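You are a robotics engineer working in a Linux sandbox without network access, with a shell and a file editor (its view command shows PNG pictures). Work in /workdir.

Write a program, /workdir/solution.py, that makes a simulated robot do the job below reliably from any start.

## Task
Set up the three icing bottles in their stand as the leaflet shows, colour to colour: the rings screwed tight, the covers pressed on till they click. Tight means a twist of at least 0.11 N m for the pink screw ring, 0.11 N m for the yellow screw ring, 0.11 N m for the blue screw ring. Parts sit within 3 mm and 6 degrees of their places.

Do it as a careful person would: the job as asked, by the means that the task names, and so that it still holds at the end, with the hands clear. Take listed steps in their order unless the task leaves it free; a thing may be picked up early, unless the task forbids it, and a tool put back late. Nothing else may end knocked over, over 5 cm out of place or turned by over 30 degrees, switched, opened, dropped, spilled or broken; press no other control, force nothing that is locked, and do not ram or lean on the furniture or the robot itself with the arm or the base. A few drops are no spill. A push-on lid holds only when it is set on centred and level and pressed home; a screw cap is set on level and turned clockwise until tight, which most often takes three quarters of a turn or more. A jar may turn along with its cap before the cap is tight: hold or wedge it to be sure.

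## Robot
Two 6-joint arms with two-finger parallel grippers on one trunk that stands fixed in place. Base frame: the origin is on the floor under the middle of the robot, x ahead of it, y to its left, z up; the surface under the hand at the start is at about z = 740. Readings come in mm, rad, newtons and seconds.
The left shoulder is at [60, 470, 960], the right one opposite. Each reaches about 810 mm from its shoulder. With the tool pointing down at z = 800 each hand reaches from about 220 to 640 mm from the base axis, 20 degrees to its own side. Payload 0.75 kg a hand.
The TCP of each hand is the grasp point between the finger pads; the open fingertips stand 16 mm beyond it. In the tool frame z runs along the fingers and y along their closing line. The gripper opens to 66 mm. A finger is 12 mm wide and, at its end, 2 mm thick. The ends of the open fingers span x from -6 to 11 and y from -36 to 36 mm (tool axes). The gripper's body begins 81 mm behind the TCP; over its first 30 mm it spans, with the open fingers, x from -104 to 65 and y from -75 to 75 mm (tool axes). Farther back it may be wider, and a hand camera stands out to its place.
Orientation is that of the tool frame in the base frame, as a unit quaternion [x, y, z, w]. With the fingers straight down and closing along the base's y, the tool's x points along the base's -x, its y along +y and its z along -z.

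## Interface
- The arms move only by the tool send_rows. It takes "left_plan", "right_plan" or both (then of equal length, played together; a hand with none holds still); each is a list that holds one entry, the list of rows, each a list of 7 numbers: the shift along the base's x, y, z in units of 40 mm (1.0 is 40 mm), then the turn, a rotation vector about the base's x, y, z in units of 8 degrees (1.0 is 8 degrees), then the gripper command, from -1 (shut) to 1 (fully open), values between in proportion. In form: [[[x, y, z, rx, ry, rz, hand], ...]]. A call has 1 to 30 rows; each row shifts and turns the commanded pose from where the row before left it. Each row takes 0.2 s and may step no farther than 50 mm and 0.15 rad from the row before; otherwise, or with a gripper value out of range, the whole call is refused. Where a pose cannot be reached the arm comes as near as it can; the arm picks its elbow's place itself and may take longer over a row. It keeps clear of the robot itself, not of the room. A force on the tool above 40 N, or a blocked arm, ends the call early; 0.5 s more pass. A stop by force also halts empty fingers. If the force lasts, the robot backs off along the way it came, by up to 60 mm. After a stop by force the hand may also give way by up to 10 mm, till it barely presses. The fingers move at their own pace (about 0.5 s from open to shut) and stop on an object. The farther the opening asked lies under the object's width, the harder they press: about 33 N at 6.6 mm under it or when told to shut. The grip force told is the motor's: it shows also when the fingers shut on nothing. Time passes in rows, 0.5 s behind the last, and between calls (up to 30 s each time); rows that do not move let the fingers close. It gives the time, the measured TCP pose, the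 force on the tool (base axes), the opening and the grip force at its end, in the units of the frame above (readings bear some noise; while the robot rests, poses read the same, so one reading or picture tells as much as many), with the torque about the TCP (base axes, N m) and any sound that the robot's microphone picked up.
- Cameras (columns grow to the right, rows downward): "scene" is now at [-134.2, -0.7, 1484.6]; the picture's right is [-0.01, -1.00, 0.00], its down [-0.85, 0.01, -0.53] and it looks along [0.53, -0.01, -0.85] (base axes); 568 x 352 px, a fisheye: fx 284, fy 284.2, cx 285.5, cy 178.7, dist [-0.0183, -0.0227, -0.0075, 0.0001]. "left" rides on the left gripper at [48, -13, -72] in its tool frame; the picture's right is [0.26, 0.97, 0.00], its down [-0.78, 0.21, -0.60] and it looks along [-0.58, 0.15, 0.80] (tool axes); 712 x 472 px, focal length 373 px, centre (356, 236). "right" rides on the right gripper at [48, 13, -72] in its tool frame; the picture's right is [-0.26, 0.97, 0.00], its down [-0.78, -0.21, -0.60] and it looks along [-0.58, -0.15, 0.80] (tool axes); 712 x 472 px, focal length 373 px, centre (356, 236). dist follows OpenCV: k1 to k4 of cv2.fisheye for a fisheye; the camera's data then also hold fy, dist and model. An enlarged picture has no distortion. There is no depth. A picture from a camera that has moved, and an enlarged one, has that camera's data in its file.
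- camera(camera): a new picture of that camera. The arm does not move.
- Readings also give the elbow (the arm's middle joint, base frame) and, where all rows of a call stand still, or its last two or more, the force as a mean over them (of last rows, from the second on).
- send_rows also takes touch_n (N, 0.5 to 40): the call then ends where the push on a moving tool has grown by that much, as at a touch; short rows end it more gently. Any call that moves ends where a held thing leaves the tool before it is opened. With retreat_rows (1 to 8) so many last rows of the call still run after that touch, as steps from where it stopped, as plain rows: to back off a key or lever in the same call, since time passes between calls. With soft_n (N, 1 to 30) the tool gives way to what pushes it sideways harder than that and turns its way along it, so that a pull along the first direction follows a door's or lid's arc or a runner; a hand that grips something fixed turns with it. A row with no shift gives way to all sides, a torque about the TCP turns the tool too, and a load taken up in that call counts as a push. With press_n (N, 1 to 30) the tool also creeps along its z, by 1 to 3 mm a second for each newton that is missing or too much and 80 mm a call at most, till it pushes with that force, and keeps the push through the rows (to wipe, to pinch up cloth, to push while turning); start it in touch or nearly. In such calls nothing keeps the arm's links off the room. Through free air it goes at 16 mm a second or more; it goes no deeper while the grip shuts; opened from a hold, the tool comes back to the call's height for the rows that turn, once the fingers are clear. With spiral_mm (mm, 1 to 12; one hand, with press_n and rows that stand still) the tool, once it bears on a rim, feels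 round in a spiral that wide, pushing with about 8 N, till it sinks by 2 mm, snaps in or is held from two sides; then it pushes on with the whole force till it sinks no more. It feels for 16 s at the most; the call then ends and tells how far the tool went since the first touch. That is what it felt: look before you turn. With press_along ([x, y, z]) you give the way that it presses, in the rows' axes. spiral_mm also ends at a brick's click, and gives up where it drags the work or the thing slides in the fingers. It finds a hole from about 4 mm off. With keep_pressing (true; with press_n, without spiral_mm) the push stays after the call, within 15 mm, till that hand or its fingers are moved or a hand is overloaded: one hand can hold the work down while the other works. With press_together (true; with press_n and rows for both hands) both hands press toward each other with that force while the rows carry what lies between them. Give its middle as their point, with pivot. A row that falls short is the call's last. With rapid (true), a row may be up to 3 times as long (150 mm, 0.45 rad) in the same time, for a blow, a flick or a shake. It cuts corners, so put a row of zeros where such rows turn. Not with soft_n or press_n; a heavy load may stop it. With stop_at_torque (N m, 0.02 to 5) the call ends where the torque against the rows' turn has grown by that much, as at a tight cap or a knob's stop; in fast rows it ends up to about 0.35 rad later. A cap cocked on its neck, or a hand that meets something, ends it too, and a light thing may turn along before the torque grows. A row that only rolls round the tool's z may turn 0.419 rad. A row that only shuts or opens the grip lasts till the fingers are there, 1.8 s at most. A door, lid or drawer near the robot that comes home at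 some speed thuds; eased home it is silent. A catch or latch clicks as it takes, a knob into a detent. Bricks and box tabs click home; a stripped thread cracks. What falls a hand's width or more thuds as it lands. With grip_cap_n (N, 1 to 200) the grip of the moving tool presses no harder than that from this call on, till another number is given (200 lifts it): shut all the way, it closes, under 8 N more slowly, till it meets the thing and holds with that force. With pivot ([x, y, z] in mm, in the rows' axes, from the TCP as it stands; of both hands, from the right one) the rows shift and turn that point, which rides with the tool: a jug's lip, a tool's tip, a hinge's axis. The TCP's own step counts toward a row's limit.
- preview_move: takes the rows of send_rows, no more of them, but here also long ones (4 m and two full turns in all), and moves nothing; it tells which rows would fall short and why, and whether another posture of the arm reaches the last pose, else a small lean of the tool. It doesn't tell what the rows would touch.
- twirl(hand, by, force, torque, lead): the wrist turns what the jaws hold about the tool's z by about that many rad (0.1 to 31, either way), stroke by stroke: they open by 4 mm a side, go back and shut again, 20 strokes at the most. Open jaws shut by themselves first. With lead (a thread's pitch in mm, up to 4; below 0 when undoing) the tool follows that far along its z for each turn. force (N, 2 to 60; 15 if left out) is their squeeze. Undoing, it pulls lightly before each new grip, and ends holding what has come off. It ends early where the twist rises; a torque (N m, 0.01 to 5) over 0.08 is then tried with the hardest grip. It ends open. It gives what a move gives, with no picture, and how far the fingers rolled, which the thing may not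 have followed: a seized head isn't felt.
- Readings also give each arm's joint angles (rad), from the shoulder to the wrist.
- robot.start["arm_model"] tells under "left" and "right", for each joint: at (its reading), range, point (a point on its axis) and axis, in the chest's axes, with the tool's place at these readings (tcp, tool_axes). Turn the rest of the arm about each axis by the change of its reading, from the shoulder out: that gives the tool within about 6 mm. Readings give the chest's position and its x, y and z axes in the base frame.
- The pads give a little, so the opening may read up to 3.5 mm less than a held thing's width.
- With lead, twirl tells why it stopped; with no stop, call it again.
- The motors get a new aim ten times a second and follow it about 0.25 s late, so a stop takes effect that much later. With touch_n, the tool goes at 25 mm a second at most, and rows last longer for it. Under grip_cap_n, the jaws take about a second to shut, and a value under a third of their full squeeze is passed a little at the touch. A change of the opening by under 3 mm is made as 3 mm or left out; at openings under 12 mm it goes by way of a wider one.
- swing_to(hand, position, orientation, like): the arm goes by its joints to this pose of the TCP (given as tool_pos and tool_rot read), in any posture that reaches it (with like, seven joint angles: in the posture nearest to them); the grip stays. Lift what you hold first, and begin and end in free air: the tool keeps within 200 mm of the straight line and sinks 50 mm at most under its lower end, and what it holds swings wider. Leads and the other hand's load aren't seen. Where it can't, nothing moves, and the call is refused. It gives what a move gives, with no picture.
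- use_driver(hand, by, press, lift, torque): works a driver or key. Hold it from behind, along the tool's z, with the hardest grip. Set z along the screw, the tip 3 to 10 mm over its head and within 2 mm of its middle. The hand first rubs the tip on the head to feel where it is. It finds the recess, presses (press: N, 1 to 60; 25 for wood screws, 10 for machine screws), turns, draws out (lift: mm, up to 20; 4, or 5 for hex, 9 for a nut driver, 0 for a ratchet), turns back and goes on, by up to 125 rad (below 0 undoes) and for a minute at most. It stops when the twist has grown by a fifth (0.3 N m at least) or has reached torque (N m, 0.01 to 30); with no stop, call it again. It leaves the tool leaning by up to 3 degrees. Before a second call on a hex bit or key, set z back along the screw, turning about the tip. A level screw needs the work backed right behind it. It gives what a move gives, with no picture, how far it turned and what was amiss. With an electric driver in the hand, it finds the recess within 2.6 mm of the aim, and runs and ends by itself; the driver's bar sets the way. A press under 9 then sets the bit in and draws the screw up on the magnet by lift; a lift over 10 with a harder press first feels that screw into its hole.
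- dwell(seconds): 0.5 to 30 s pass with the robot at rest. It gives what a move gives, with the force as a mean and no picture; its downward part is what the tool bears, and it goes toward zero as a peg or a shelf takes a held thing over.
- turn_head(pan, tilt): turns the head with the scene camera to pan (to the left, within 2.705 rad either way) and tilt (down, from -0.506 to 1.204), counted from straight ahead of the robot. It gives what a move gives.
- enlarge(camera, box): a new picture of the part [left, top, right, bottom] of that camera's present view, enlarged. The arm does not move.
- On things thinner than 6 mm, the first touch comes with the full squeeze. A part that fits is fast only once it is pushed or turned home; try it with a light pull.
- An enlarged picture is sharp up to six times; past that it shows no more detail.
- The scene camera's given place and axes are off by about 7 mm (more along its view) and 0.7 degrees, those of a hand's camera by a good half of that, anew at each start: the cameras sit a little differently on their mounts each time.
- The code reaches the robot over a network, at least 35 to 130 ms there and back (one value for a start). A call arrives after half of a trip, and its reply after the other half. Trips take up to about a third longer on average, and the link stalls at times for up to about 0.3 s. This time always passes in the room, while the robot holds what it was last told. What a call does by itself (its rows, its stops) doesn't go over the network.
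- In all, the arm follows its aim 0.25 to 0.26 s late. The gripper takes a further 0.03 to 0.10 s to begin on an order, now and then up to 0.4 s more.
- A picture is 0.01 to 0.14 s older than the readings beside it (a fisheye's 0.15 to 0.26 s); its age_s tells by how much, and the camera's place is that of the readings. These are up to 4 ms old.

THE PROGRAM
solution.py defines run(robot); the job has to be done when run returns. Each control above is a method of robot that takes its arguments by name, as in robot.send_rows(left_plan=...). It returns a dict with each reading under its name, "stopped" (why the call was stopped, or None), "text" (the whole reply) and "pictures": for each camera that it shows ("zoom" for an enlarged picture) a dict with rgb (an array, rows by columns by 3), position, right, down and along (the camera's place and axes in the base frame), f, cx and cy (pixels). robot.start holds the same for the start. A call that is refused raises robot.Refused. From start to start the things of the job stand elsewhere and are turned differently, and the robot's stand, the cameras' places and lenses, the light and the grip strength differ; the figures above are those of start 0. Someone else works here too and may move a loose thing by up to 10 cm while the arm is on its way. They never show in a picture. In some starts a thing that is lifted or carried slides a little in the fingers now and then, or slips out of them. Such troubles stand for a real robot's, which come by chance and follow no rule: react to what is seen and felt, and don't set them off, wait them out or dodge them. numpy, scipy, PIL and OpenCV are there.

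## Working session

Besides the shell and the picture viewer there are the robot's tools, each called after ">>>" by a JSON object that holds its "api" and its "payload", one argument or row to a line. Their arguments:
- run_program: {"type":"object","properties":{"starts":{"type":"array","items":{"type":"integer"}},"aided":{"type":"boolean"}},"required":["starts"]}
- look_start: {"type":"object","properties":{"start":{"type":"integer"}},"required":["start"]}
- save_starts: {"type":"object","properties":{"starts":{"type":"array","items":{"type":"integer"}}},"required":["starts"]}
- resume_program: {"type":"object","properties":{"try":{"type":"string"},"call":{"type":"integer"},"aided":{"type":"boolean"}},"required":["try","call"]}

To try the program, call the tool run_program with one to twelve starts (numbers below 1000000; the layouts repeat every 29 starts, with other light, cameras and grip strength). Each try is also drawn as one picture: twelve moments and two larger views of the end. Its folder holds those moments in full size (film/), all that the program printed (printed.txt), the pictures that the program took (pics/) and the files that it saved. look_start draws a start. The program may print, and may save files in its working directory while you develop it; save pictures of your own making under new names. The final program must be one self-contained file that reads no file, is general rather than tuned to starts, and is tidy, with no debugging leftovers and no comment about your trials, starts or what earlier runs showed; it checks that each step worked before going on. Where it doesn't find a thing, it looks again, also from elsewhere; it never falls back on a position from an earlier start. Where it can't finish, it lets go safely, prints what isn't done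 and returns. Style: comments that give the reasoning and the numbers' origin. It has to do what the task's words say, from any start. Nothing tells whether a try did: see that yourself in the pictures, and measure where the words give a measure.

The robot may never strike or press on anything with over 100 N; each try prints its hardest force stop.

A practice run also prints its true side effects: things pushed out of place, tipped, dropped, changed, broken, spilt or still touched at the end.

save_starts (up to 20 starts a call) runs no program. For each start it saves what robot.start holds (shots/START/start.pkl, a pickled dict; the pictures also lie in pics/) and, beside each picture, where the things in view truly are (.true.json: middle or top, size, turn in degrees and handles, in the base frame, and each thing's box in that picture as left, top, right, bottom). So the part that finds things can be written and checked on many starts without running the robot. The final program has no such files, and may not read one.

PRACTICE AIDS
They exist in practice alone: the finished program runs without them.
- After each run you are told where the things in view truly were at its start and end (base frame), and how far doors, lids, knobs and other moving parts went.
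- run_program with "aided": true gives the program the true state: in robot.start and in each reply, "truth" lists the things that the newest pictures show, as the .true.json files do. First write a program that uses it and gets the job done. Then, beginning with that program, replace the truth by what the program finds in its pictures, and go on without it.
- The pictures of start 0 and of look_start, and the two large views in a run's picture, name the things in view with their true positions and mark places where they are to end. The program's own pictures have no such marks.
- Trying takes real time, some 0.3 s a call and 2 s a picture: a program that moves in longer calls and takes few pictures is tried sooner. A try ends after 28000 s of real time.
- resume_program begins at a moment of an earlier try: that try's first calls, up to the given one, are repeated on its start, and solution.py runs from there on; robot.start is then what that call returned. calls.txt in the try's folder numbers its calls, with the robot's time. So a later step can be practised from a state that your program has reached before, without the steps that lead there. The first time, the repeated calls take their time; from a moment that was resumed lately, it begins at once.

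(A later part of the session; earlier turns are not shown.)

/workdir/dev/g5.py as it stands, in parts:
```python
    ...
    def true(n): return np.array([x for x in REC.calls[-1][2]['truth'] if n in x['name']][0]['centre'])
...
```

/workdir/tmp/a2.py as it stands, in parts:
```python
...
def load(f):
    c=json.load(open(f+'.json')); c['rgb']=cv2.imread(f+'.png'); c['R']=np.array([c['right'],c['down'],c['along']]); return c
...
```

```bash
cd /workdir && cat src/p5_world.py src/p7_job.py
```

```text
# ---------------------------------------------------------------- what is where

class World:
    """The robot's picture of the table, kept up to date by looking."""
    LOOSE = [40, 40, 0.2, 0.002, 0.002, 1.0]    # a thing that stands somewhere on a known level
    HOLE = Shape([(0, 30), (7, 30)])            # the board around a coupler, which hides its foot
    AREA = ((250, 760), (-440, 640))            # the part of the table that the arms can work on

    def __init__(self, robot):
        self.robot, self.belief = robot, Belief()
        self.left, self.right = (Arm(robot, hand, self.belief) for hand in ('left', 'right'))
        self.stand = Thing('stand', STAND, WALNUT, levels=[TABLE])
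        self.bottles = {c: Thing(c + ' bottle', BOTTLE, PALE[c], 54) for c in COLOURS}
        self.couplers = [Thing('coupler', COUPLER, WHITE, 19, [BOARD - 7, BOARD, TABLE]) for _ in COLOURS]
        self.nozzles = {c: Thing(m + ' nozzle', NOZZLES[m], METAL[m], 7.5) for c, m in NOZZLE_OF.items()}
        self.rings = {c: Thing(c + ' ring', RING, PLASTIC[c], 10) for c in COLOURS}
        self.covers = {c: Thing(c + ' cover', COVER, PLASTIC[c], 17) for c in COLOURS}
        self.things = [*self.covers.values(), *self.rings.values(), *self.bottles.values(),
                       *self.couplers, *self.nozzles.values(), self.stand]
        self.head = Head(robot, self.belief)

    def put(self, thing, pose, spread, holder=None):
        thing.pose, thing.holder = pose, holder
        self.belief.fade(thing, 0, spread)

    def standing(self):
        return [thing for thing in self.things if thing.is_located() and not thing.in_hand()]

    def around(self, thing):
        """All else that may hide the thing, as (shape, pose)."""
        others = [(other.shape, other.place()) for other in self.things
                  if other is not thing and other.is_located()]
        if thing in self.couplers and thing.is_located() and abs(thing.place()[2, 3] - thing.levels[0]) < 3:
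            others.append((self.HOLE, thing.place()))
        return others

    def sight(self, camera, view, thing):
        """Matches the thing where it is believed to be, and learns from it. Gives the fit, or None."""
        view.eye = camera.eye()
        others, pose = self.around(thing), thing.place()
        links = thing.links(pose[:3, 3]) + camera.eye_links(pose[:3, 3])
        doubt = self.belief.doubt(links)
        reach = min(3 * np.sqrt(np.linalg.eigvalsh(doubt[:3, :3])[-1]) + 0.5, 35)
        if thing.in_hand():
            starts = [view.search(thing.shape, pose, reach, camera.tool()[:3, [0, 2]].T, others)]
        elif reach > 15 and thing is not self.stand:
            starts = view.candidates(thing.shape, thing.paint, pose, reach, 2)
            starts = [view.search(thing.shape, start, 5, others=others) for start in starts]
        else:
            starts = [view.search(thing.shape, pose, reach, others=others)]
        freedom = 4 * doubt + variances([0.5, 0.5, 0.5, 0.005, 0.005, 0.01])
        fits = [view.fit(thing.shape, start, freedom, others, 3 if reach < 10 else 5) for start in starts]
        fit = max(fits, key=lambda fit: fit.support, default=None)
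        if fit is None or fit.support < (0.52 if thing.in_hand() else 0.6) or fit.length < 25:
            return None
        if thing.holder is None and view.paint_share(thing.paint, thing.shape, fit.pose, others) < 0.4:
            return None     # its neighbour of the same shape may have come to stand there
        miss, information = step_between(pose, fit.pose), self.trusted(view, thing, fit)
        fit.surprise = miss @ self.belief.weight(links, information) @ miss
        if fit.surprise > 30:
            return None
        self.belief.learn(links, miss, information)
        view.eye = camera.eye()
        return fit

    @staticmethod
    def trusted(view, thing, fit):
        """The fit's information, less what small errors of the shape and of the edges take from it."""
        sight = apply(fit.pose, UP * thing.shape.height / 2) - view.eye[:3, 3]
        size = np.hypot(thing.shape.radius, thing.shape.height / 2)
        blur = 0.1 + 0.3 / view.scale_at(fit.pose[:3, 3])       # mm
        floor = variances([blur] * 3 + [2 * blur / size] * 3)
        floor[:3, :3] += np.outer(sight, sight) * (blur / size) ** 2
        return fit.information @ np.linalg.inv(np.eye(6) + floor @ fit.information)

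    def in_view(self, view, thing, least=0.5):
        """Whether this share of the thing's lines is open to the camera."""
        pose = thing.place()
        middle = view.project(apply(pose, UP * thing.shape.height / 2))
        margin = thing.shape.radius * view.scale_at(pose[:3, 3])
        if np.any(middle < -margin) or np.any(middle > view.size + margin):
            return False
        whole = thing.shape.lengths[thing.shape.lines_seen_from(apply(inverse(pose), view.eye[:3, 3]))].sum()
        return view.lines(thing.shape, pose, self.around(thing))[3].sum() > min(least * whole, 70)

    def look(self, arm, wanted=(), unjudged=None):
        """Takes a hand picture and learns from all that it shows. Gives the view and the fits.

        A wanted thing that is not found at once is sought farther and farther from its place.
        """
        view, fits = arm.view(), {}
        for spread in (0, 0, 3, 9):     # what was missed may be found once the rest has set the camera right
            for thing in [thing for thing in self.things if thing.holder is arm] + self.standing():
                if fits.get(thing) or thing is unjudged or (spread and thing not in wanted) \
                        or not self.in_view(view, thing, 0.3):
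                    continue
                self.belief.fade(thing, 1, spread * np.array(
                    [0.6, 0.1, 0.6, 0.005, 0.03, 0.01] if thing.in_hand() else [1, 1, 0.1, 0, 0, 0.012]))
                fits[thing] = self.sight(arm, view, thing)
        return view, fits

    def inspect(self, arm, thing, rise):
        """The pose of a part that should sit in its seat but may stick up to `rise` mm higher, or None."""
        view = self.look(arm, [self.stand], unjudged=thing)[0]
        others, home = self.around(thing), thing.place()
        fits = [view.fit(thing.shape, shifted(home, UP * height), variances([1, 1, 2, 0.05, 0.05, 0.03]), others, 5)
                for height in np.arange(0, rise + 3, 2.5)]
        fit = max(fits, key=lambda fit: fit.support)
        return fit if fit.support > 0.6 and fit.length > 25 \
            and view.paint_share(thing.paint, thing.shape, fit.pose, others) > 0.4 else None

    # ---- the scene camera

    def find(self, view, thing, pose, reach, count=12):
        """Fits of the thing within reach of the pose, best first, each with its merit."""
        others = self.around(thing)
        found = []
        for start in view.candidates(thing.shape, thing.paint, pose, reach, count):
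            middle = apply(start, UP * thing.shape.height / 2)
            if any(other.shape.holds(apply(inverse(other.place()), middle), 5)
                   for other in self.standing() if other not in (thing, self.stand)):
                continue
            if thing in self.couplers and abs(pose[2, 3] - thing.levels[0]) < 1:
                others = self.around(thing) + [(self.HOLE, start)]
            for yaw in [0] if thing.round else np.radians([-30, 0, 30]):
                guess = view.search(thing.shape, start @ upright((0, 0, 0), yaw), 5, others=others)
                fit = view.fit(thing.shape, guess, variances([6, 6, 6, 0.01, 0.01, 0.2]), others, 3)
                fit.merit = fit.support * view.paint_share(thing.paint, thing.shape, fit.pose, others)
                fit.level = pose[2, 3]
                found.append(fit)
        return sorted(found, key=lambda fit: -fit.merit)

    def find_stand(self, view, middle, reach):
        """The stand's pose from its three dots, or None."""
        dots = [[fit.pose[:3, 3] for fit in
                 self.find(view, Thing('dot', DOT, PLASTIC[c]), upright((*middle, TABLE + 40)), reach)
                 if fit.merit > 0.6] for c in COLOURS]
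        for pink, yellow, blue in itertools.product(*dots):
            along = (blue - pink)[:2]
            if abs(np.linalg.norm(along) - 160) < 10 and np.linalg.norm((pink + blue - 2 * yellow)[:2]) < 12:
                return upright((*yellow[:2], TABLE), np.arctan2(along[1], along[0])) @ upright((0, -DOT_Y, 0))
        return None

    def survey(self, things):
        """Looks for these things all over the table. Gives those that were not found."""
        view = self.head.view(self.AREA)
        middle, reach = np.mean(self.AREA, axis=1), np.ptp(self.AREA, axis=1) / 2
        for thing in things:
            thing.pose = None
        for thing in sorted(things, key=lambda thing: thing is not self.stand):
            view.eye = self.head.eye()
            if thing is self.stand:
                pose = self.find_stand(view, middle, reach)
                if pose is not None:
                    self.put(thing, pose, [3, 3, 0.2, 0.002, 0.002, 0.03])
            else:
                fits = self.find(view, thing, upright((*middle, thing.levels[0])), reach, 24 if thing.paint in (WHITE, METAL['silver']) else 8)
                if fits and fits[0].merit > 0.55:
                    pose = fits[0].pose
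                    sight = pose[:3, 3] - view.eye[:3, 3]
                    place = pose[:3, 3] + sight * (fits[0].level - pose[2, 3]) / sight[2]
                    self.put(thing, upright(place, yaw_of(pose)), [3, 3, 0.2, 0.002, 0.002, 0.1])
            if thing.pose is not None:
                self.believe_anew(view, thing)
        return [thing for thing in things if thing.pose is None]

    def believe_anew(self, view, thing):
        """Ties a thing that the scene camera has just found to that camera's errors."""
        self.put(thing, thing.pose, self.LOOSE)
        fit = view.fit(thing.shape, thing.pose, variances([6, 6, 6, 0.01, 0.01, 0.1]), self.around(thing), 4)
        links = thing.links(thing.pose[:3, 3]) + self.head.eye_links(thing.pose[:3, 3])
        self.belief.learn(links, step_between(thing.pose, fit.pose), self.trusted(view, thing, fit))

    # ---- calibration

    def gauge_fingers(self, arm):
        """Finds how the camera sits on the hand, from the fingers at two openings over the bare table."""
        for opening in (42, 66):
            arm.grip(opening)
            picture, fingers, tool = arm.picture(), Fingers(arm.opening), arm.tool()
            links = arm.links(tool[:3, 3]) + arm.eye_links(tool[:3, 3])
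            freedom = 4 * self.belief.doubt(links)
            # With all dark tones made one, the fingers' own facets cannot be taken for their outline.
            flat = np.maximum(picture['rgb'], np.uint8(0.5 * np.percentile(picture['rgb'], 80)))
            outline, view = View(dict(picture, rgb=flat), arm.eye()), View(picture, arm.eye())
            start = outline.search(fingers, tool, 9, view.eye[:3, :2].T)
            fit = max((outline.fit(fingers, start, freedom, width=width) for width in (6, 12, 20)),
                      key=lambda fit: fit.support)
            fit = view.fit(fingers, fit.pose, freedom, width=2.5)
            if fit.support < 0.7:
                raise Trouble(f'the {arm.hand} camera does not show the fingers')
            floor = variances([0.2, 0.2, 0.3, 0.003, 0.003, 0.003])
            self.belief.learn(links, step_between(tool, fit.pose),
                              fit.information @ np.linalg.inv(np.eye(6) + floor @ fit.information))
        fingers.hide(view, fit.pose)
        arm.grey = view.gauge_grey()

    def viewpoint(self, arm, point, distance, swing, tilt):
        """A tool pose that shows the point clear of the fingers, or None.

        `swing` turns the hand away from the line from the shoulder.
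        """
        sight = unit(arm.mount.pose[:3, :3] @ (0, -0.22, 1))
        for more in np.radians([0, 10, 20, 30]):
            axes = pointing(arm.chain.bearing(point) + swing, tilt + more)
            pose = frame(axes, point - axes @ (arm.mount.pose[:3, 3] + distance * sight))
            if arm.chain.posture(pose) is not None:
                return pose
        return None

    def calibrate(self, arm, groups):
        """Looks at groups of things from several sides, which shows the errors of the joints."""
        for group, views in groups:
            middle = np.mean([thing.middle() for thing in group], axis=0)
            for distance, swing, tilt in views:
                pose = self.viewpoint(arm, middle, distance, np.radians(swing), np.radians(tilt))
                if pose is not None and pose[2, 3] > TABLE + 135:
                    arm.travel(pose, TABLE + 160)
                    self.look(arm)


class Head:
    """The scene camera, turned to the table once and then left so."""
    TILE = 76       # px of the fisheye; enlarged about 7 times, a tile shows all the detail there is

    def __init__(self, robot, belief):
        self.robot = robot
        robot.turn_head(pan=0.0, tilt=0.85)
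        self.lens = robot.camera(camera='scene')['pictures']['scene']
        self.given = given_eye(self.lens)
        self.place = Placed(self.given)
        belief.fade(self.place, 0, [7, 7, 8, 0.01, 0.01, 0.01])     # the task's 7 mm and 0.7 degrees

    def eye(self):
        return self.place.pose

    def eye_links(self, point):
        return [(self.place, -carry(self.eye()[:3, 3], point))]

    def view(self, area):
        """A sharp picture of this part of the table, ((x0, x1), (y0, y1)), and of what stands on it."""
        lens = self.lens
        points = np.array(list(itertools.product(*np.linspace(*np.transpose(area), 5).T, (TABLE, TABLE + 100))))
        matrix = np.array([[lens['f'], 0, lens['cx']], [0, lens['fy'], lens['cy']], [0, 0, 1.0]])
        pixels = cv2.fisheye.projectPoints(apply(inverse(self.eye()), points)[None], np.zeros(3), np.zeros(3),
                                           matrix, np.array(lens['dist'], float))[0][0]
        low, high = pixels.min(axis=0), pixels.max(axis=0)
        counts = np.ceil((high - low) / self.TILE).astype(int)
        lefts, tops = ((low + high)[k] / 2 + self.TILE * (np.arange(counts[k]) - counts[k] / 2) for k in (0, 1))
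        zooms = [self.robot.enlarge(camera='scene', box=[int(left - 3), int(top - 3), int(left + self.TILE + 3),
                                                         int(top + self.TILE + 3)])['pictures']['zoom']
                 for left in lefts for top in tops]
        view = View(stitched(zooms, 1800), self.eye())
        view.gauge_grey()
        return view


# ---------------------------------------------------------------- the job

class Job:
    """The leaflet's steps in their order, each for all three bottles.

    No arm reaches both its board and all of the stand where that stands. So the
    stand is slid to the left arm, then to the right one, and at last back again.
    """
    TRIES = 5
    # All pockets then lie within 480 mm of that arm's shoulder, where it follows its aim well.
    BY_LEFT, MIDWAY, BY_RIGHT = (340, 160), (330, 0), (335, -160)

    def __init__(self, robot):
        self.world = world = World(robot)
        self.left, self.right = Handler(world, world.left), Handler(world, world.right)
        self.home = None
        self.steps = steps = []
        pockets = {c: Seat(world.stand, (POCKET_X[c], 0, POCKET_Z), 26, 28) for c in COLOURS}
        for c in ('yellow', 'blue', 'pink'):
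            steps.append((f'{c} bottle in its pocket', self.left, self.mount, world.bottles[c], pockets[c]))
            if c == 'yellow':
                steps.append(('stand slid to the left arm', self.left, self.slide_to, self.BY_LEFT))
        for c, coupler in zip(COLOURS, world.couplers):
            steps.append((f'coupler on the {c} bottle', self.left, self.mount, coupler,
                          Seat(world.bottles[c], (0, 0, 72), 10, 8.5)))
        steps.append(('stand handed over', self.left, self.slide_to, self.MIDWAY))
        steps.append(('stand slid to the right arm', self.right, self.slide_to, self.BY_RIGHT))
        for c in COLOURS:
            steps.append((f'{NOZZLE_OF[c]} nozzle on the {c} bottle', self.right, self.mount, world.nozzles[c],
                          Seat(world.bottles[c], (0, 0, 85), 11, 10)))
        for c in COLOURS:
            steps.append((f'{c} ring screwed tight', self.right, self.screw_on, world.rings[c], world.bottles[c]))
        for c in COLOURS:
            steps.append((f'{c} cover clicked on', self.right, self.click_on, world.covers[c], world.rings[c]))
        steps.append(('stand handed back', self.right, self.slide_to, self.MIDWAY))
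        steps.append(('stand slid back to its place', self.left, self.slide_home))

    # ---- the steps; each can be taken up again after a mishap

    def mount(self, hand, thing, seat):
        if not thing.in_hand():
            self.locate(hand, thing)
            hand.pick(thing, seat)
        hand.set_in(thing, seat)
        hand.check(thing, seat)

    def screw_on(self, hand, ring, bottle):
        tight = Seat(bottle, (0, 0, 71), THREAD_TURNS * PITCH + 6)
        loose = Seat(bottle, (0, 0, 71 + THREAD_TURNS * PITCH), 8, 12)
        if ring.holder is not bottle or ring.pose[2, 3] > loose.pose[2, 3] + 2:
            self.mount(hand, ring, loose)
        twist = hand.screw(ring, tight)
        hand.check(ring, tight)
        if twist < hand.TIGHT:
            raise Trouble(f'the {ring.name} does not get tight')

    def click_on(self, hand, cover, ring):
        seat = Seat(ring, (0, 0, 20), 5.5, 3)       # it rests a millimetre above where it clicks
        if cover.holder is not ring or cover.pose[2, 3] > seat.pose[2, 3] + 2:
            hand.arm.sounds = ''
            self.mount(hand, cover, seat)
        if not hand.press(cover):
            hand.check(cover, seat)
            raise Trouble(f'the {cover.name} does not click')

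    def slide_to(self, hand, spot):
        stand = self.world.stand
        if self.home is None:
            self.home = stand.pose
        # It leaves its place between the boards straight toward the robot, and goes back the same way.
        spots = [(spot[0], stand.pose[1, 3])] * int(stand.pose[0, 3] > spot[0] + 60) + [spot]
        hand.slide_stand([upright((*spot, TABLE), np.copysign(np.pi / 2, yaw_of(stand.pose))) for spot in spots])

    def slide_home(self, hand):
        before = upright((self.BY_LEFT[0], *self.home[1:3, 3]), np.copysign(np.pi / 2, yaw_of(self.home)))
        hand.slide_stand([before, self.home])

    # ---- keeping track

    def prepare(self):
        world = self.world
        for arm in (world.left, world.right):
            side = np.sign(arm.chain.shoulder[1])
            arm.travel(frame(pointing(-side * np.pi / 2, 0), (330, side * 230, 960)), 960)
            world.gauge_fingers(arm)
            self.park(arm)
        world.survey(world.things)
        for arm, groups in (
                (world.left, [(world.bottles.values(), [(260, 0, 10), (230, 45, 0), (230, -45, 5)]),
                              (world.couplers, [(220, 0, 0)]),
                              ([world.stand], [(280, 0, 10), (250, 55, 10), (220, -30, 15)])]),
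                (world.right, [(world.rings.values(), [(280, 0, 10), (240, 50, 0), (240, -50, 10), (220, 0, 25)]),
                               ([world.stand], [(330, 0, 25)]),
                               (world.nozzles.values(), [(220, -20, 0)])])):
            world.calibrate(arm, groups)
            self.park(arm)

    @staticmethod
    def park(arm):
        """Takes the arm out of the way of the other one and of the scene camera."""
        pose = frame(pointing(0, 0), (320, np.sign(arm.chain.shoulder[1]) * 500, 980))
        if np.linalg.norm(arm.tool()[:3, 3] - pose[:3, 3]) > 40:
            arm.travel(pose, 980)

    def locate(self, hand, thing):
        if not thing.is_located():
            raise Trouble(f'the {thing.name} is not to be found')

    def recover(self, hand):
        """Gets the hand clear after a mishap and looks over the table afresh."""
        world, arm = self.world, hand.arm
        arm.relax()
        held = [thing for thing in world.things if thing.holder is arm]
        for thing in held:
            if not hand.grips(thing):
                thing.pose = thing.holder = None
        if not any(thing.in_hand() for thing in held):
            arm.grip(min(max(arm.opening + 10, arm.asked_opening), OPEN) if arm.asked_opening < 1 else arm.asked_opening)
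        self.park(arm)
        world.survey([thing for thing in world.things if thing.holder is None])

    def work(self):
        self.prepare()
        while self.steps:
            self.next_step()

    def next_step(self):
        _, hand, action, *arguments = self.steps[0]
        self.park((self.right if hand is self.left else self.left).arm)
        for left in reversed(range(self.TRIES)):
            try:
                action(hand, *arguments)
                break
            except Trouble:
                if not left:
                    raise
                self.recover(hand)
        del self.steps[0]
        if not self.steps:
            self.park(hand.arm)
```

```bash
cd /workdir && cat src/p6_hands.py dev/j1.py dev/dbg.py dev/off.py dev/viz.py dev/ed.py
```

```text
# ---------------------------------------------------------------- taking and setting down

PINCH = np.array([3.0, 0, 12])      # the middle of the pads' ends, in the tool frame
TIPS = np.array([3.2, 0, 16])       # midway between the fingertips


def hand_points(opening):
    """Points on the outside of the fingers, the camera and the gripper's body, in the tool frame."""
    wedge = np.reshape(Fingers(opening).sides(Fingers.WEDGE), (2, 2, 4, 3))
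    along = [tip + (root - tip) * share for tip, root in wedge for share in np.linspace(0, 1, 9)]
    camera = itertools.product(range(30, 81, 10), range(-40, 41, 10), (-46,))
    body = itertools.product(np.linspace(-104, 65, 13), np.linspace(-75, 75, 11), (-76,))
    return np.vstack([*along, *Fingers(opening).sides(Fingers.KNUCKLE), list(camera), list(body)])


class Handler:
    """One arm at work on the things."""
    ROOM = 20       # mm by which the fingers open wider than the part
    SEATED = [0.4, 0.4, 1.0, 0.01, 0.01, 0.02]      # the play of a part in its seat
    STROKE = 4.2    # rad: 30 rows, and well within the range of the last joint
    TIGHT = 0.2     # N m as read: the task's 0.11, up to 0.05 of joint friction, and a margin

    def __init__(self, world, arm):
        self.world, self.arm = world, arm

    # ---- planning

    def is_clear(self, tool, thing, opening):
        points = apply(tool, hand_points(opening))
        return points[:, 2].min() > TABLE + 1 and not any(
            other.shape.holds(apply(inverse(other.place()), points), 2.0).any()
            for other in self.world.standing() if other is not thing)

    def effort(self, tool):
        """How awkward a tool pose is. Near full stretch the arm follows its aim badly."""
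        chain = self.arm.chain
        above = shifted(tool, UP * 50)
        if chain.posture(tool) is None or chain.posture(above) is None:
            return np.inf
        swing = wrap(np.arctan2(-tool[0, 1], tool[1, 1]) - chain.bearing(tool[:3, 3]))
        return np.degrees(abs(swing)) / 10 + max(chain.stretch(above) - 555, 0) / 2

    def grasps(self, thing, pose, tilt):
        """The tool poses with this tilt that hold the thing at the pose."""
        bearing = self.arm.chain.bearing(pose[:3, 3])
        swings = np.radians(np.arange(-90, 91, 15)) if thing.round \
            else wrap(yaw_of(pose) + np.arange(4) * np.pi / 2 - bearing)
        turns = [pointing(bearing + swing, tilt) for swing in sorted(swings, key=abs) if abs(swing) < 2]
        return [frame(axes, apply(pose, UP * thing.waist) - axes @ PINCH) for axes in turns]

    def handiest(self, thing, pose, tilt, room):
        """The effort and the pose of the first of these grasps that is within reach and clear."""
        for tool in self.grasps(thing, pose, tilt):
            if self.effort(tool) < np.inf and self.is_clear(tool, thing, thing.width() + room):
                return self.effort(tool), tool
        return np.inf, None

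    def plan(self, thing, goal, room, rigid=False):
        """Where to take the thing so that the same hold also brings it upright to the goal.

        The thing may arrive turned about its axis, unless the move is to be rigid.
        """
        place, plans = thing.place(), [(np.inf, None)]
        for tilt in np.radians(np.arange(0, 45, 4)):
            if rigid:
                options = [(self.effort(tool) + self.effort(goal @ inverse(place) @ tool), tool)
                           for tool in self.grasps(thing, place, tilt)
                           if self.is_clear(tool, thing, thing.width() + room)]
            else:
                effort, tool = self.handiest(thing, place, tilt, room)
                options = [(effort + self.handiest(thing, goal, tilt, 14)[0], tool)]
            plans += [(effort + np.degrees(tilt), tool) for effort, tool in options]
        effort, tool = min(plans, key=lambda plan: plan[0])
        if effort == np.inf:
            raise Trouble(f'the {self.arm.hand} hand finds no way to take the {thing.name}')
        return tool

    def top_near(self, point, radius):
        """The height of the tallest thing that stands within this radius of the point."""
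        return max([TABLE] + [thing.top() for thing in self.world.standing()
                              if np.linalg.norm((thing.middle() - point)[:2]) < radius + thing.shape.radius])

    def cruise(self):
        """A height of the TCP at which the hand and its load pass over everything."""
        hanging = [thing.waist + 14 for thing in self.world.things if thing.holder is self.arm]
        return max(thing.top() for thing in self.world.standing()) + 20 + max([20] + hanging)

    @staticmethod
    def behind(tool, height):
        """A pose above the tool pose and a little behind it, from where the camera sees what lies under it."""
        return shifted(tool, UP * height + 28 * unit(tool[:3, 0] * (1, 1, 0)))

    def come_down(self, tool, point, height):
        """Goes over the tool pose, this high, and then down to it, steering the point (tool frame)."""
        arm = self.arm
        path = arm.line_to(shifted(tool, UP * max(height, 28)), 10)
        path += arm.line_to(shifted(tool, UP * 28), 6, path[-1])
        arm.follow(path + arm.line_to(shifted(tool, UP * 18), 3, path[-1]))
        arm.home_in(point, apply(tool, point))

    # ---- taking

    def reach_round(self, thing, plan, room):
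        """Brings the open fingers round the thing. `plan` gives the tool pose."""
        world, arm = self.world, self.arm
        arm.asked_opening = min(thing.width() + room, OPEN)
        tool = plan()
        hover = self.top_near(thing.middle(), 15) - apply(tool, PINCH)[2] + 20
        arm.travel(self.behind(tool, hover + 15), self.cruise())
        world.belief.fade(thing, 1, [1, 1, 0, 0, 0, 0.02] if thing.holder else [2, 2, 0, 0, 0, 0.05])
        if not world.look(arm, [world.stand, thing])[1].get(thing):
            raise Trouble(f'the {thing.name} is not where it was')
        self.come_down(plan(), PINCH, hover)
        world.belief.fade(thing, 1, [0.5, 0.5, 0, 0, 0, 0.01])
        if not world.look(arm, [thing])[1].get(thing):
            raise Trouble(f'the {thing.name} is not between the fingers')

    def grips(self, thing):
        """Whether the opening fits the thing. The pads give, so it reads about a millimetre less."""
        return abs(self.arm.opening + 1 - thing.width()) < 4

    def shut_on(self, thing):
        self.arm.grip(0)
        if not self.grips(thing):
            raise Trouble(f'the fingers have missed the {thing.name}')

    def pick(self, thing, seat):
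        world, arm = self.world, self.arm
        self.reach_round(thing, lambda: self.plan(thing, seat.place(), self.ROOM), self.ROOM)
        self.shut_on(thing)
        held = inverse(arm.tool()) @ thing.place()
        held[1, 3] -= apply(held, UP * thing.waist)[1]
        world.put(thing, held, [0.7, 0.4, 0.7, 0.03, 0.03, 0.02], arm)
        arm.slide(shifted(arm.tool(), UP * 12), 3)
        arm.slide(shifted(arm.tool(), UP * 25), 8)
        if not world.look(arm, [thing])[1].get(thing):
            raise Trouble(f'the {thing.name} is not in the hand')

    # ---- setting down

    def tool_for(self, thing, goal):
        """The tool pose that brings the held thing to the goal."""
        tilt = np.arccos(abs(thing.pose[2, 2]))
        wish = self.handiest(thing, goal, tilt, 8)[1]
        if wish is None:
            raise Trouble(f'the {self.arm.hand} hand finds no way to set the {thing.name} in its place')
        yaw = yaw_of(wish @ thing.pose)
        if not thing.round:
            yaw += wrap(yaw_of(goal) - yaw, np.pi / 2)
        return upright(goal[:3, 3], yaw) @ inverse(thing.pose)

    def look_at_both(self, thing, seat):
        """Looks afresh at the held thing and at what it is to go on."""
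        world = self.world
        world.belief.fade(world.stand, 1, [0.7, 0.7, 0.1, 0, 0, 0.002])
        world.belief.fade(thing, 1, [0.3, 0.1, 0.3, 0.005, 0.01, 0.005])
        fits = world.look(self.arm, [thing, world.stand])[1]
        if not fits.get(thing):
            raise Trouble(f'the {thing.name} is not in the hand')
        return any(fit for other, fit in fits.items() if other.root() is world.stand)

    def bring_over(self, thing, seat):
        clear = self.top_near(seat.place()[:3, 3], 5) - seat.place()[2, 3]
        self.arm.travel(shifted(self.tool_for(thing, seat.place()), UP * (clear + 32)), self.cruise())
        if not self.look_at_both(thing, seat):
            raise Trouble(f'the {seat.base.name} is not where it was')
        return clear

    def line_up(self, thing, seat, height, nudge):
        """Brings the held thing from this height to just above where it enters its seat.

        The nudge shifts it along the camera's view, the way in which a picture tells the least.
        """
        for _ in range(3):
            aside = nudge * unit(self.arm.eye()[:3, 2] * (1, 1, 0))
            tool = self.tool_for(thing, shifted(seat.place(), aside))
            self.come_down(shifted(tool, UP * (seat.entry + 3)), thing.pose[:3, 3], height)
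            self.look_at_both(thing, seat)
            if np.linalg.norm((self.miss(thing, seat) - aside)[:2]) < 0.8:
                break
            height = 0

    @staticmethod
    def miss(thing, seat):
        return thing.place()[:3, 3] - seat.place()[:3, 3]

    def set_in(self, thing, seat):
        """Sets the held thing in its seat and lets go."""
        arm = self.arm
        height = self.bring_over(thing, seat) + 15 - seat.entry
        for nudge in (0, 0, 1.3, -1.3, 2.6, -2.6):
            self.line_up(thing, seat, height, nudge)
            for _ in range(3):      # the aim runs ahead of the hand, so one try may end short of any touch
                if arm.feel_down(self.miss(thing, seat)[2] + 8, 5):
                    break
            if self.miss(thing, seat)[2] < seat.bite:
                break
            height = 0
        else:
            raise Trouble(f'the {thing.name} does not go into its place')
        # A part that is held stiffly binds in its guide; eased a little, it slides home by its own weight.
        arm.grip(thing.width() + 3)
        self.world.put(thing, self.seated(thing, seat), self.SEATED, seat.base)
        self.let_go(thing, 14)

    @staticmethod
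    def seated(thing, seat):
        """The pose that the thing takes in the seat, in the frame of the seat's base."""
        yaw = yaw_of(inverse(seat.base.place()) @ thing.place())
        return upright(seat.pose[:3, 3], yaw if thing.round else yaw - wrap(yaw, np.pi / 2))

    def check(self, thing, seat):
        """Makes sure that a part sits as the task asks: within 3 mm and 6 degrees."""
        world, arm = self.world, self.arm
        for swing in (None, 0.5, -0.5):
            if swing is not None:
                pose = world.viewpoint(arm, thing.middle(), 150, swing, 0.1)
                if pose is None:
                    continue
                arm.travel(pose, self.cruise())
            fit = world.inspect(arm, thing, seat.entry)
            if fit is not None:
                found = inverse(seat.base.place()) @ fit.pose
                if np.linalg.norm(found[:3, 3] - seat.pose[:3, 3]) < 2.8 and lean_of(found) < np.radians(6):
                    return
        if fit is None:
            thing.pose = thing.holder = None
        else:
            world.put(thing, found, [1, 1, 2, 0.04, 0.04, 0.04], seat.base)
        raise Trouble(f'the {thing.name} does not sit in its place')

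    def let_go(self, thing, room):
        self.arm.grip(min(thing.width() + room, OPEN))
        self.withdraw(thing)

    def withdraw(self, thing):
        arm = self.arm
        height = self.top_near(thing.middle(), 15) - apply(arm.tool(), PINCH)[2] + 15
        path = arm.line_to(shifted(arm.tool(), UP * height), 6)
        arm.follow(path + arm.line_to(self.behind(arm.tool(), height + 10), 10, path[-1]))

    # ---- screwing and pressing

    def over(self, thing, height, point):
        """The upright tool pose whose point (tool frame) lies at this height on the thing's axis."""
        axes = pointing(self.arm.chain.bearing(thing.middle()), 0)
        return frame(axes, apply(thing.place(), UP * height) - axes @ point)

    def screw(self, ring, seat):
        """Turns the ring down to the seat, stroke by stroke, and gives the twist at its end.

        The square pocket holds the bottle. The hand stays at one height, at which it has the
        ring's wall all the way and its fingertips keep clear of the bottle's shoulder.
        """
        arm = self.arm
        height = seat.pose[2, 3] + 23 - ring.pose[2, 3]
        self.reach_round(ring, lambda: self.over(ring, height, np.zeros(3)), 10)
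        centred = arm.chain.solve(self.over(ring, height, np.zeros(3)), arm.true_joints())
        azimuth, turned, twist = arm.roll(), 0.0, 0.0
        while twist < self.TIGHT and turned < 2 * np.pi * (THREAD_TURNS + 1):
            # The other joints creep while the wrist rolls, so each stroke draws them back.
            arm.relax(1.5 * (centred - arm.true_joints()) * (1, 1, 1, 1, 1, 0))
            arm.roll_by(-self.STROKE / 2 - arm.roll())
            self.shut_on(ring)
            if arm.roll_by(self.STROKE, stop_at_torque=0.12) or arm.twist() > 0.16:
                twist = self.tighten()
                arm.relax()
            turned += arm.roll() + self.STROKE / 2
            arm.grip(ring.width() + 10)
        arm.roll_by(azimuth - arm.roll())
        self.world.put(ring, self.seated(ring, seat), self.SEATED, seat.base)
        self.let_go(ring, 10)
        return twist

    def tighten(self):
        """Turns on in small steps while the ring resists. Gives the twist as the mean of two readings."""
        arm, twists = self.arm, [0.0]
        for _ in range(16):
            arm.roll_by(0.035)
            twists.append(arm.twist())
            if np.mean(twists[-2:]) > self.TIGHT + 0.08 or (len(twists) > 6 and max(twists[-4:]) < 0.13):
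                break
        return np.convolve(twists, (0.5, 0.5), 'valid').max()

    def press(self, cover):
        """Presses the cover home with the fingertips. Tells whether it has clicked."""
        world, arm = self.world, self.arm
        arm.asked_opening = cover.width() + 14
        arm.travel(self.behind(self.over(cover, cover.shape.height, TIPS), 35), self.cruise())
        if not world.look(arm, [world.stand, cover])[1].get(cover):
            raise Trouble(f'the {cover.name} is not where it was')
        arm.asked_opening = 12      # both fingertips then stand on its flat top
        self.come_down(self.over(cover, cover.shape.height + 2, TIPS), TIPS, 0)
        arm.push(np.r_[-UP * 3, 0, 0, 0], 2)
        for _ in range(16):
            reply = arm.lean_on(3)
            if 'snap' in arm.sounds or reply['stopped'] or reply[arm.hand + '_force'][2] > 33:
                break
        arm.relax()
        self.withdraw(cover)
        return 'snap' in arm.sounds

    # ---- sliding the stand

    def slide_stand(self, waypoints):
        """Slides the stand through these poses, by the bottle in its middle."""
        world, arm, stand = self.world, self.arm, self.world.stand
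        bottle = world.bottles['yellow']
        self.reach_round(bottle, lambda: self.plan(bottle, waypoints[-1] @ bottle.pose, 12, rigid=True), 12)
        self.shut_on(bottle)
        for goal in waypoints:
            hold = inverse(stand.pose) @ arm.tool()
            way = step_between(stand.pose, goal)[:3]
            # The stand's 8 N of friction leave it about 14 mm behind the soft arm's aim.
            arm.slide(shifted(goal, way * min(14 / np.linalg.norm(way), 1)) @ hold, 8, loaded=True)
            moved = arm.tool() @ inverse(hold)
            world.put(stand, upright((*moved[:2, 3], TABLE), yaw_of(moved)), [3, 3, 0.2, 0.002, 0.002, 0.05])
            world.belief.fade(bottle, 1, [0.3, 0.3, 3, 0.02, 0.02, 0.02])
            if not world.look(arm, [stand])[1].get(stand):
                raise Trouble('the stand has not come along')
        arm.relax()
        arm.grip(bottle.width() + 3)
        world.put(bottle, self.seated(bottle, Seat(stand, (0, 0, POCKET_Z))), self.SEATED, stand)
        world.belief.fade(stand, 1, [1, 1, 0, 0, 0, 0.01])
        self.let_go(bottle, 12)
_recover=Job.recover
def recover(self,hand):
    log('TROUBLE',repr(sys.exc_info()[1]),hand.arm.reply['stopped'],hand.arm.sounds); print('T:',len(REC.calls),sys.exc_info()[1]); truth('stand','board'); _recover(self,hand); log('missing',[t.name for t in self.world.things if not t.is_located()])
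Job.recover=recover
_next=Job.next_step
def next_step(self):
    log('STEP',self.steps[0][0]); ckpt(self,self.steps[0][0]); _next(self)
Job.next_step=next_step
_inspect=World.inspect
def inspect(self,arm,thing,rise):
    f=_inspect(self,arm,thing,rise); p=None if f is None else inverse(thing.place())@f.pose
    log('INSPECT',thing.name,None if f is None else f'sup {f.support:.2f} len {f.length:.0f} off {p[:3,3]} lean {np.degrees(lean_of(p)):.1f}'); truth(*tname(thing)); return f
World.inspect=inspect
def tname(t):
    a=t.name.split()
    return [{'bottle':a[0]+' icing','ring':a[0]+' screw','cover':a[0]+' nozzle cover','nozzle':t.name}.get(a[-1],a[-1])]
_lu=Handler.line_up
def line_up(self,thing,seat,*a):
    _lu(self,thing,seat,*a); log('LINED',thing.name,a,'miss',self.miss(thing,seat),'at',thing.place()[:3,3],'seat',seat.place()[:3,3],'tilt %.0f'%np.degrees(np.pi-lean_of(self.arm.tool())),'lean %.1f'%np.degrees(lean_of(thing.place()))); truth(*tname(thing),*tname(seat.base))
Handler.line_up=line_up
_rb=Arm.roll_by
def roll_by(self,a,**k):
    q=self.roll(); r=_rb(self,a,**k); log(' roll %.2f got %.2f'%(a,self.roll()-q),r,'twist %.2f'%self.twist(),'at',self.tool()[:3,3].round(1),'lean %.1f'%np.degrees(np.pi-lean_of(self.tool())),self.reply.get('heard','')); return r
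Arm.roll_by=roll_by
_lo=Arm.lean_on
def lean_on(self,d):
    r=_lo(self,d); log(' lean',self.tool()[:3,3].round(1),r[self.hand+'_force'],r.get('heard',''),r['stopped'] or ''); return r
Arm.lean_on=lean_on
_ss=Handler.slide_stand
def slide_stand(self,w):
    _ss(self,w); self.world.look(self.arm,[self.world.stand]); log('SLID',self.world.stand.pose[:3,3],np.degrees(yaw_of(self.world.stand.pose)),'goal',w[-1][:3,3]); truth('stand','icing')
Handler.slide_stand=slide_stand
import sys
def main(robot):
    job=Job(robot); job.work(); print('done',len(REC.calls))


# ======================= development hooks
import pickle, time, traceback
np.set_printoptions(precision=2,suppress=True,linewidth=170)
class Rec:
    """records all calls, for offline replay"""
    def __init__(s,robot):
        s.r=robot; s.start=robot.start; s.Refused=robot.Refused; s.calls=[]; s.last=robot.start; s.truth={}
    def __getattr__(s,name):
        def f(**k):
            r=getattr(s.r,name)(**k); c=dict(r)
            c['pictures']={n:{**{a:b for a,b in p.items() if a!='rgb'},'png':cv2.imencode('.png',p['rgb'],[cv2.IMWRITE_PNG_COMPRESSION,1])[1].tobytes()} for n,p in r.get('pictures',{}).items()}
            s.calls.append((name,k,c))
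            if 'clock' in r: s.last=r
            for t in r.get('truth') or []: s.truth[t['name']]=t
            return r
        return f
    def save(s): pickle.dump((s.start,s.calls),open('calls.pkl','wb'))
LOG=open('log.txt','w'); REC=None; VIEWS=[]
def log(*a): print(f'[{len(REC.calls)} {REC.last["clock"]:.0f}s]',*a,file=LOG,flush=True)
def snap(w,view,extra=()):
    VIEWS.append(dict(call=len(REC.calls),eye=view.eye.copy(),free=cv2.imencode('.png',view.free)[1].tobytes(),grey=view.grey,held=[t.name for t in w.things if t.in_hand()],things=[(t.name,t.place().copy()) for t in w.things if t.is_located()]+list(extra)))
_sight=World.sight
def sight(self,camera,view,thing,*a,**k):
    p0=thing.place().copy(); f=_sight(self,camera,view,thing,*a,**k)
    log('   sight',thing.name,'HELD' if thing.in_hand() else '','NONE' if f is None else f'sup {f.support:.2f} len {f.length:.0f} chi {f.surprise:.1f} miss {step_between(p0,f.pose)[:3]} {np.degrees(step_between(p0,f.pose)[3:])} -> {thing.pose[:3,3]}')
    return f
World.sight=sight
_look=World.look
def look(self,arm,*a,**k):
    r=_look(self,arm,*a,**k); snap(self,r[0])
    log('look',arm.hand,arm.tool()[:3,3],'off',np.degrees(arm.offsets.value),'play',arm.play.value*1000,'mount',step_between(arm.given_mount,arm.mount.pose)[:3],np.degrees(step_between(arm.given_mount,arm.mount.pose)[3:]))
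    return r
World.look=look
_follow=Arm.follow
DATA=[]
def follow(self,path,loaded=False):
    _follow(self,path,loaded); DATA.append(dict(hand=self.hand,q=self.joints,lead=self.lead(),ways=self.ways,runs=self.runs,known=self.aim_is_known,loaded=loaded,n=len(REC.calls),op=self.opening)); r=self.reply; e=step_between(self.chain.pose(path[-1]),self.tool())
    log(' move',self.hand[0],len(path),'at',self.tool()[:3,3].round(1),'err',e[:3].round(1),'dq',np.round((self.true_joints()-path[-1])*1000).astype(int),'sag',np.round(self.extra_sag*1000).astype(int),'' if self.aim_is_known else '?','op',self.opening,r.get('sound',''))
_home=Arm.home_in
def home_in(self,point,target):
    n=len(REC.calls); e0=apply(self.tool(),point)-target; _home(self,point,target); log(' home',e0.round(1),'->',(apply(self.tool(),point)-target).round(1),len(REC.calls)-n,'calls')
Arm.home_in=home_in
_feel=Arm.feel_down
def feel_down(self,depth,force):
    p=self.tool()[:3,3]; r=_feel(self,depth,force); log(' feel',round(depth,1),force,r,'moved',(self.tool()[:3,3]-p).round(1),'F',self.reply[self.hand+'_force'],self.reply.get('sound','')); return r
Arm.feel_down=feel_down
Arm.follow=follow
def run(robot):
    global REC
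    REC=Rec(robot)
    try: main(REC)
    except Exception as e: log(traceback.format_exc()); print('EXC',repr(e))
    finally: REC.save(); pickle.dump(VIEWS,open('views.pkl','wb')); pickle.dump(DATA,open('data.pkl','wb'))
import io
class _P(pickle.Pickler):
    def persistent_id(s,o):
        if isinstance(o,Rec): return ('rec',)
        if isinstance(o,type) and globals().get(o.__name__) is o and o.__module__==World.__module__: return ('g',o.__name__)
        if isinstance(o,Shape):
            for k,v in globals().items():
                if v is o and k.isupper(): return ('g',k)
            for k,v in NOZZLES.items():
                if v is o: return ('n',k)
class _U(pickle.Unpickler):
    def persistent_load(s,p): return REC if p[0]=='rec' else globals()[p[1]] if p[0]=='g' else NOZZLES[p[1]]
BASE=[0]
def ckpt(o,tag=''):
    n=BASE[0]+len(REC.calls); _P(open(f'ck{n}.pkl','wb')).dump(o); log('CHECKPOINT',n,tag)
def restore(run,n):
    BASE[0]=n; return _U(open(f'/workdir/runs/{run}/ck{n}.pkl','rb')).load()
def truth(*names):
    for t in REC.calls[-1][2].get('truth') or []:
        if 'yaw' in t and any(n in t['name'] for n in names): log('   TRUTH',t['name'],t['centre'],'yaw',t['yaw'],'tilt',t['tilt'],t['foot_top_z'],{k:v for k,v in t.items() if k not in('name','centre','yaw','tilt','foot_top_z','size','box')} or '')
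_grip=Arm.grip
def grip(self,o,**k):
    r=_grip(self,o,**k); log(' grip',o,'->',self.opening,r[self.hand+'_grip_force'],'F',r[self.hand+'_force'],'at',self.tool()[:3,3],r['stopped'] or '',r.get('sound','')); return r
Arm.grip=grip
def show(arm,tag=''):
    r=arm.reply; h=arm.hand; t=[l for l in r['text'].split('\n') if not l.startswith(('left','right','clock','chest','head','truth'))]
    log(tag,'at',arm.tool()[:3,3],'F',r[h+'_force'],'M',r[h+'_moment'],'op',arm.opening,r['stopped'] or '',t or '')
import glob,sys,time,copy
for f in sorted(glob.glob('src/p[0-9]*.py'))+['dev/viz.py','dev/shapes.py']: exec(compile(open(f).read(),f,'exec'))
def unpng(p):
    p=dict(p); p['rgb']=cv2.imdecode(np.frombuffer(p.pop('png'),np.uint8),1); return p
def shape_of(n):
    k=n.split()[-1]
    return NOZZLES[n.split()[0]] if k=='nozzle' else dict(stand=STAND,bottle=BOTTLE,coupler=COUPLER,ring=RING,cover=COVER,dot=DOT)[k]
def kind(n): return n.split()[0] if n.endswith('nozzle') else n.split()[-1]
class Run:
    def __init__(s,d):
        s.d=d=d if '/' in d else 'runs/'+d; s.start,s.calls=pickle.load(open(d+'/calls.pkl','rb')); s.views=pickle.load(open(d+'/views.pkl','rb'))
    def pic(s,n):
        while not s.calls[n-1][2]['pictures']: n-=1
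        return unpng(list(s.calls[n-1][2]['pictures'].values())[0])
    def view(s,r):
        v=View(s.pic(r['call']),r['eye'],r.get('grey')); v.free=cv2.imdecode(np.frombuffer(r['free'],np.uint8),0); return v
    def at(s,n): return min(s.views,key=lambda r:abs(r['call']-n))
    def overlay(s,n,scale=1,crop=None):
        r=s.at(n); im=draw(s.view(r),[(shape_of(a),p) for a,p in r['things']],scale)
        if crop: im=im[crop[1]*scale:crop[3]*scale,crop[0]*scale:crop[2]*scale]
        im=im[::-1,::-1].copy(); cv2.putText(im,str(r['call']),(4,18),0,.6,(255,255,255),2); return im
import pickle
np.set_printoptions(precision=2,suppress=True,linewidth=170)
def draw(v,items,scale=1,im=None,others=(),gamma=.8):
    if im is None:
        im=cv2.resize((255*(v.rgb[...,::-1]/255.)**gamma).astype(np.uint8),None,fx=scale,fy=scale,interpolation=cv2.INTER_CUBIC)
        m=cv2.resize(v.free,im.shape[1::-1],interpolation=0)==0; im[m]=im[m]//2+np.array([50,0,0],np.uint8)
    for k,(sh,pose) in enumerate(items):
        pts,px,n,l=v.lines(sh,pose,[o for j,o in enumerate(items) if j!=k and hasattr(o[0],'holds')]+list(others))
        if not len(px): continue
        miss,clear=v.nearest_edges(px,n,1.2)
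        for p,m,c in zip(px,miss,clear):
            cv2.circle(im,tuple(np.rint(((p+.5)*scale-.5)*16).astype(int)),14,(0,255,0) if abs(m)<1.5 and c>.4 else (0,0,255),-1,cv2.LINE_AA,4)
    return im
def tile(ims,c,out='tmp/m.png',size=None):
    if size: ims=[cv2.resize(i,None,fx=size/max(i.shape[:2]),fy=size/max(i.shape[:2]),interpolation=cv2.INTER_AREA) for i in ims]
    H=max(i.shape[0] for i in ims);W=max(i.shape[1] for i in ims)
    ims=[cv2.copyMakeBorder(i,0,H-i.shape[0],0,W-i.shape[1],0) for i in ims]
    while len(ims)%c: ims.append(ims[0]*0)
    cv2.imwrite(out,np.vstack([np.hstack(ims[i:i+c]) for i in range(0,len(ims),c)]))
def sub(f,a,b,n=1):
    f=f if '/' in f else __import__('glob').glob(f'src/{f}*.py')[0]
    s=open(f).read(); assert s.count(a)>=1,(f,a); assert n!=1 or s.count(a)==1,('many',f,a); open(f,'w').write(s.replace(a,b))
def between(f,a,b,new):
    """replace from a up to (not including) b; b=None: to the end"""
    f=f if '/' in f else __import__('glob').glob(f'src/{f}*.py')[0]
    s=open(f).read(); i=s.index(a); j=len(s) if b is None else s.index(b,i+1); open(f,'w').write(s[:i]+new+s[j:])
```

```bash
cd /workdir && cp -r src tmp/src_v3 && ls shots | head -40 | tr '\n' ' ' && python3 - <<'E'
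import json,glob,numpy as np
f=sorted(glob.glob('shots/0/**/*scene*.true.json',recursive=True))
print(f)
d=json.load(open(f[0]))
for t in (d if isinstance(d,list) else d.get('things',d)):
    print({k:v for k,v in t.items() if k!='box'})
E
```

```text
0 1 10 11 12 13 14 15 16 17 18 19 2 20 21 22 23 24 25 26 27 28 3 4 5 6 7 8 9 ['shots/0/pics/000_scene.true.json']
{'name': 'bottle stand', 'centre': [525.0, 107.0, 760.0], 'size': [250.0, 110.0, 40.0], 'yaw': -98.0, 'tilt': 0, 'foot_top_z': [740.0, 780.0]}
{'name': 'pink icing bottle', 'centre': [605.0, 407.0, 795.0], 'size': [36.0, 36.0, 82.0], 'yaw': -96.0, 'tilt': 0, 'foot_top_z': [754.0, 836.0]}
{'name': 'white coupler', 'centre': [497.0, 488.0, 759.0], 'size': [23.0, 23.0, 24.0], 'yaw': -96.0, 'tilt': 0, 'foot_top_z': [747.0, 771.0]}
{'name': 'silver nozzle', 'centre': [473.0, -243.0, 771.0], 'size': [22.0, 22.0, 34.0], 'yaw': -90.0, 'tilt': 0, 'foot_top_z': [754.0, 788.0]}
{'name': 'yellow icing bottle', 'centre': [598.0, 338.0, 795.0], 'size': [36.0, 36.0, 82.0], 'yaw': -96.0, 'tilt': 0, 'foot_top_z': [754.0, 836.0]}
{'name': 'white coupler', 'centre': [490.0, 419.0, 759.0], 'size': [23.0, 23.0, 24.0], 'yaw': -96.0, 'tilt': 0, 'foot_top_z': [747.0, 771.0]}
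{'name': 'gold nozzle', 'centre': [473.0, -103.0, 771.0], 'size': [22.0, 22.0, 34.0], 'yaw': -90.0, 'tilt': 0, 'foot_top_z': [754.0, 788.0]}
{'name': 'blue icing bottle', 'centre': [611.0, 477.0, 795.0], 'size': [36.0, 36.0, 82.0], 'yaw': -96.0, 'tilt': 0, 'foot_top_z': [754.0, 836.0]}
{'name': 'white coupler', 'centre': [483.0, 349.0, 759.0], 'size': [23.0, 23.0, 24.0], 'yaw': -96.0, 'tilt': 0, 'foot_top_z': [747.0, 771.0]}
{'name': 'black nozzle', 'centre': [473.0, -173.0, 771.0], 'size': [22.0, 22.0, 34.0], 'yaw': -90.0, 'tilt': 0, 'foot_top_z': [754.0, 788.0]}
{'name': 'pink screw ring', 'centre': [548.0, -103.0, 767.0], 'size': [33.0, 33.0, 26.0], 'yaw': 90.0, 'tilt': 0, 'foot_top_z': [754.0, 779.0]}
{'name': 'pink nozzle cover', 'centre': [623.0, -173.0, 772.0], 'size': [30.0, 30.0, 36.0], 'yaw': 90.0, 'tilt': 0, 'foot_top_z': [754.0, 790.0]}
{'name': 'yellow screw ring', 'centre': [548.0, -173.0, 767.0], 'size': [33.0, 33.0, 26.0], 'yaw': 90.0, 'tilt': 0, 'foot_top_z': [754.0, 779.0]}
{'name': 'yellow nozzle cover', 'centre': [623.0, -243.0, 772.0], 'size': [30.0, 30.0, 36.0], 'yaw': 90.0, 'tilt': 0, 'foot_top_z': [754.0, 790.0]}
{'name': 'blue screw ring', 'centre': [548.0, -243.0, 767.0], 'size': [33.0, 33.0, 26.0], 'yaw': 90.0, 'tilt': 0, 'foot_top_z': [754.0, 779.0]}
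{'name': 'blue nozzle cover', 'centre': [623.0, -103.0, 772.0], 'size': [30.0, 30.0, 36.0], 'yaw': 90.0, 'tilt': 0, 'foot_top_z': [754.0, 790.0]}
```

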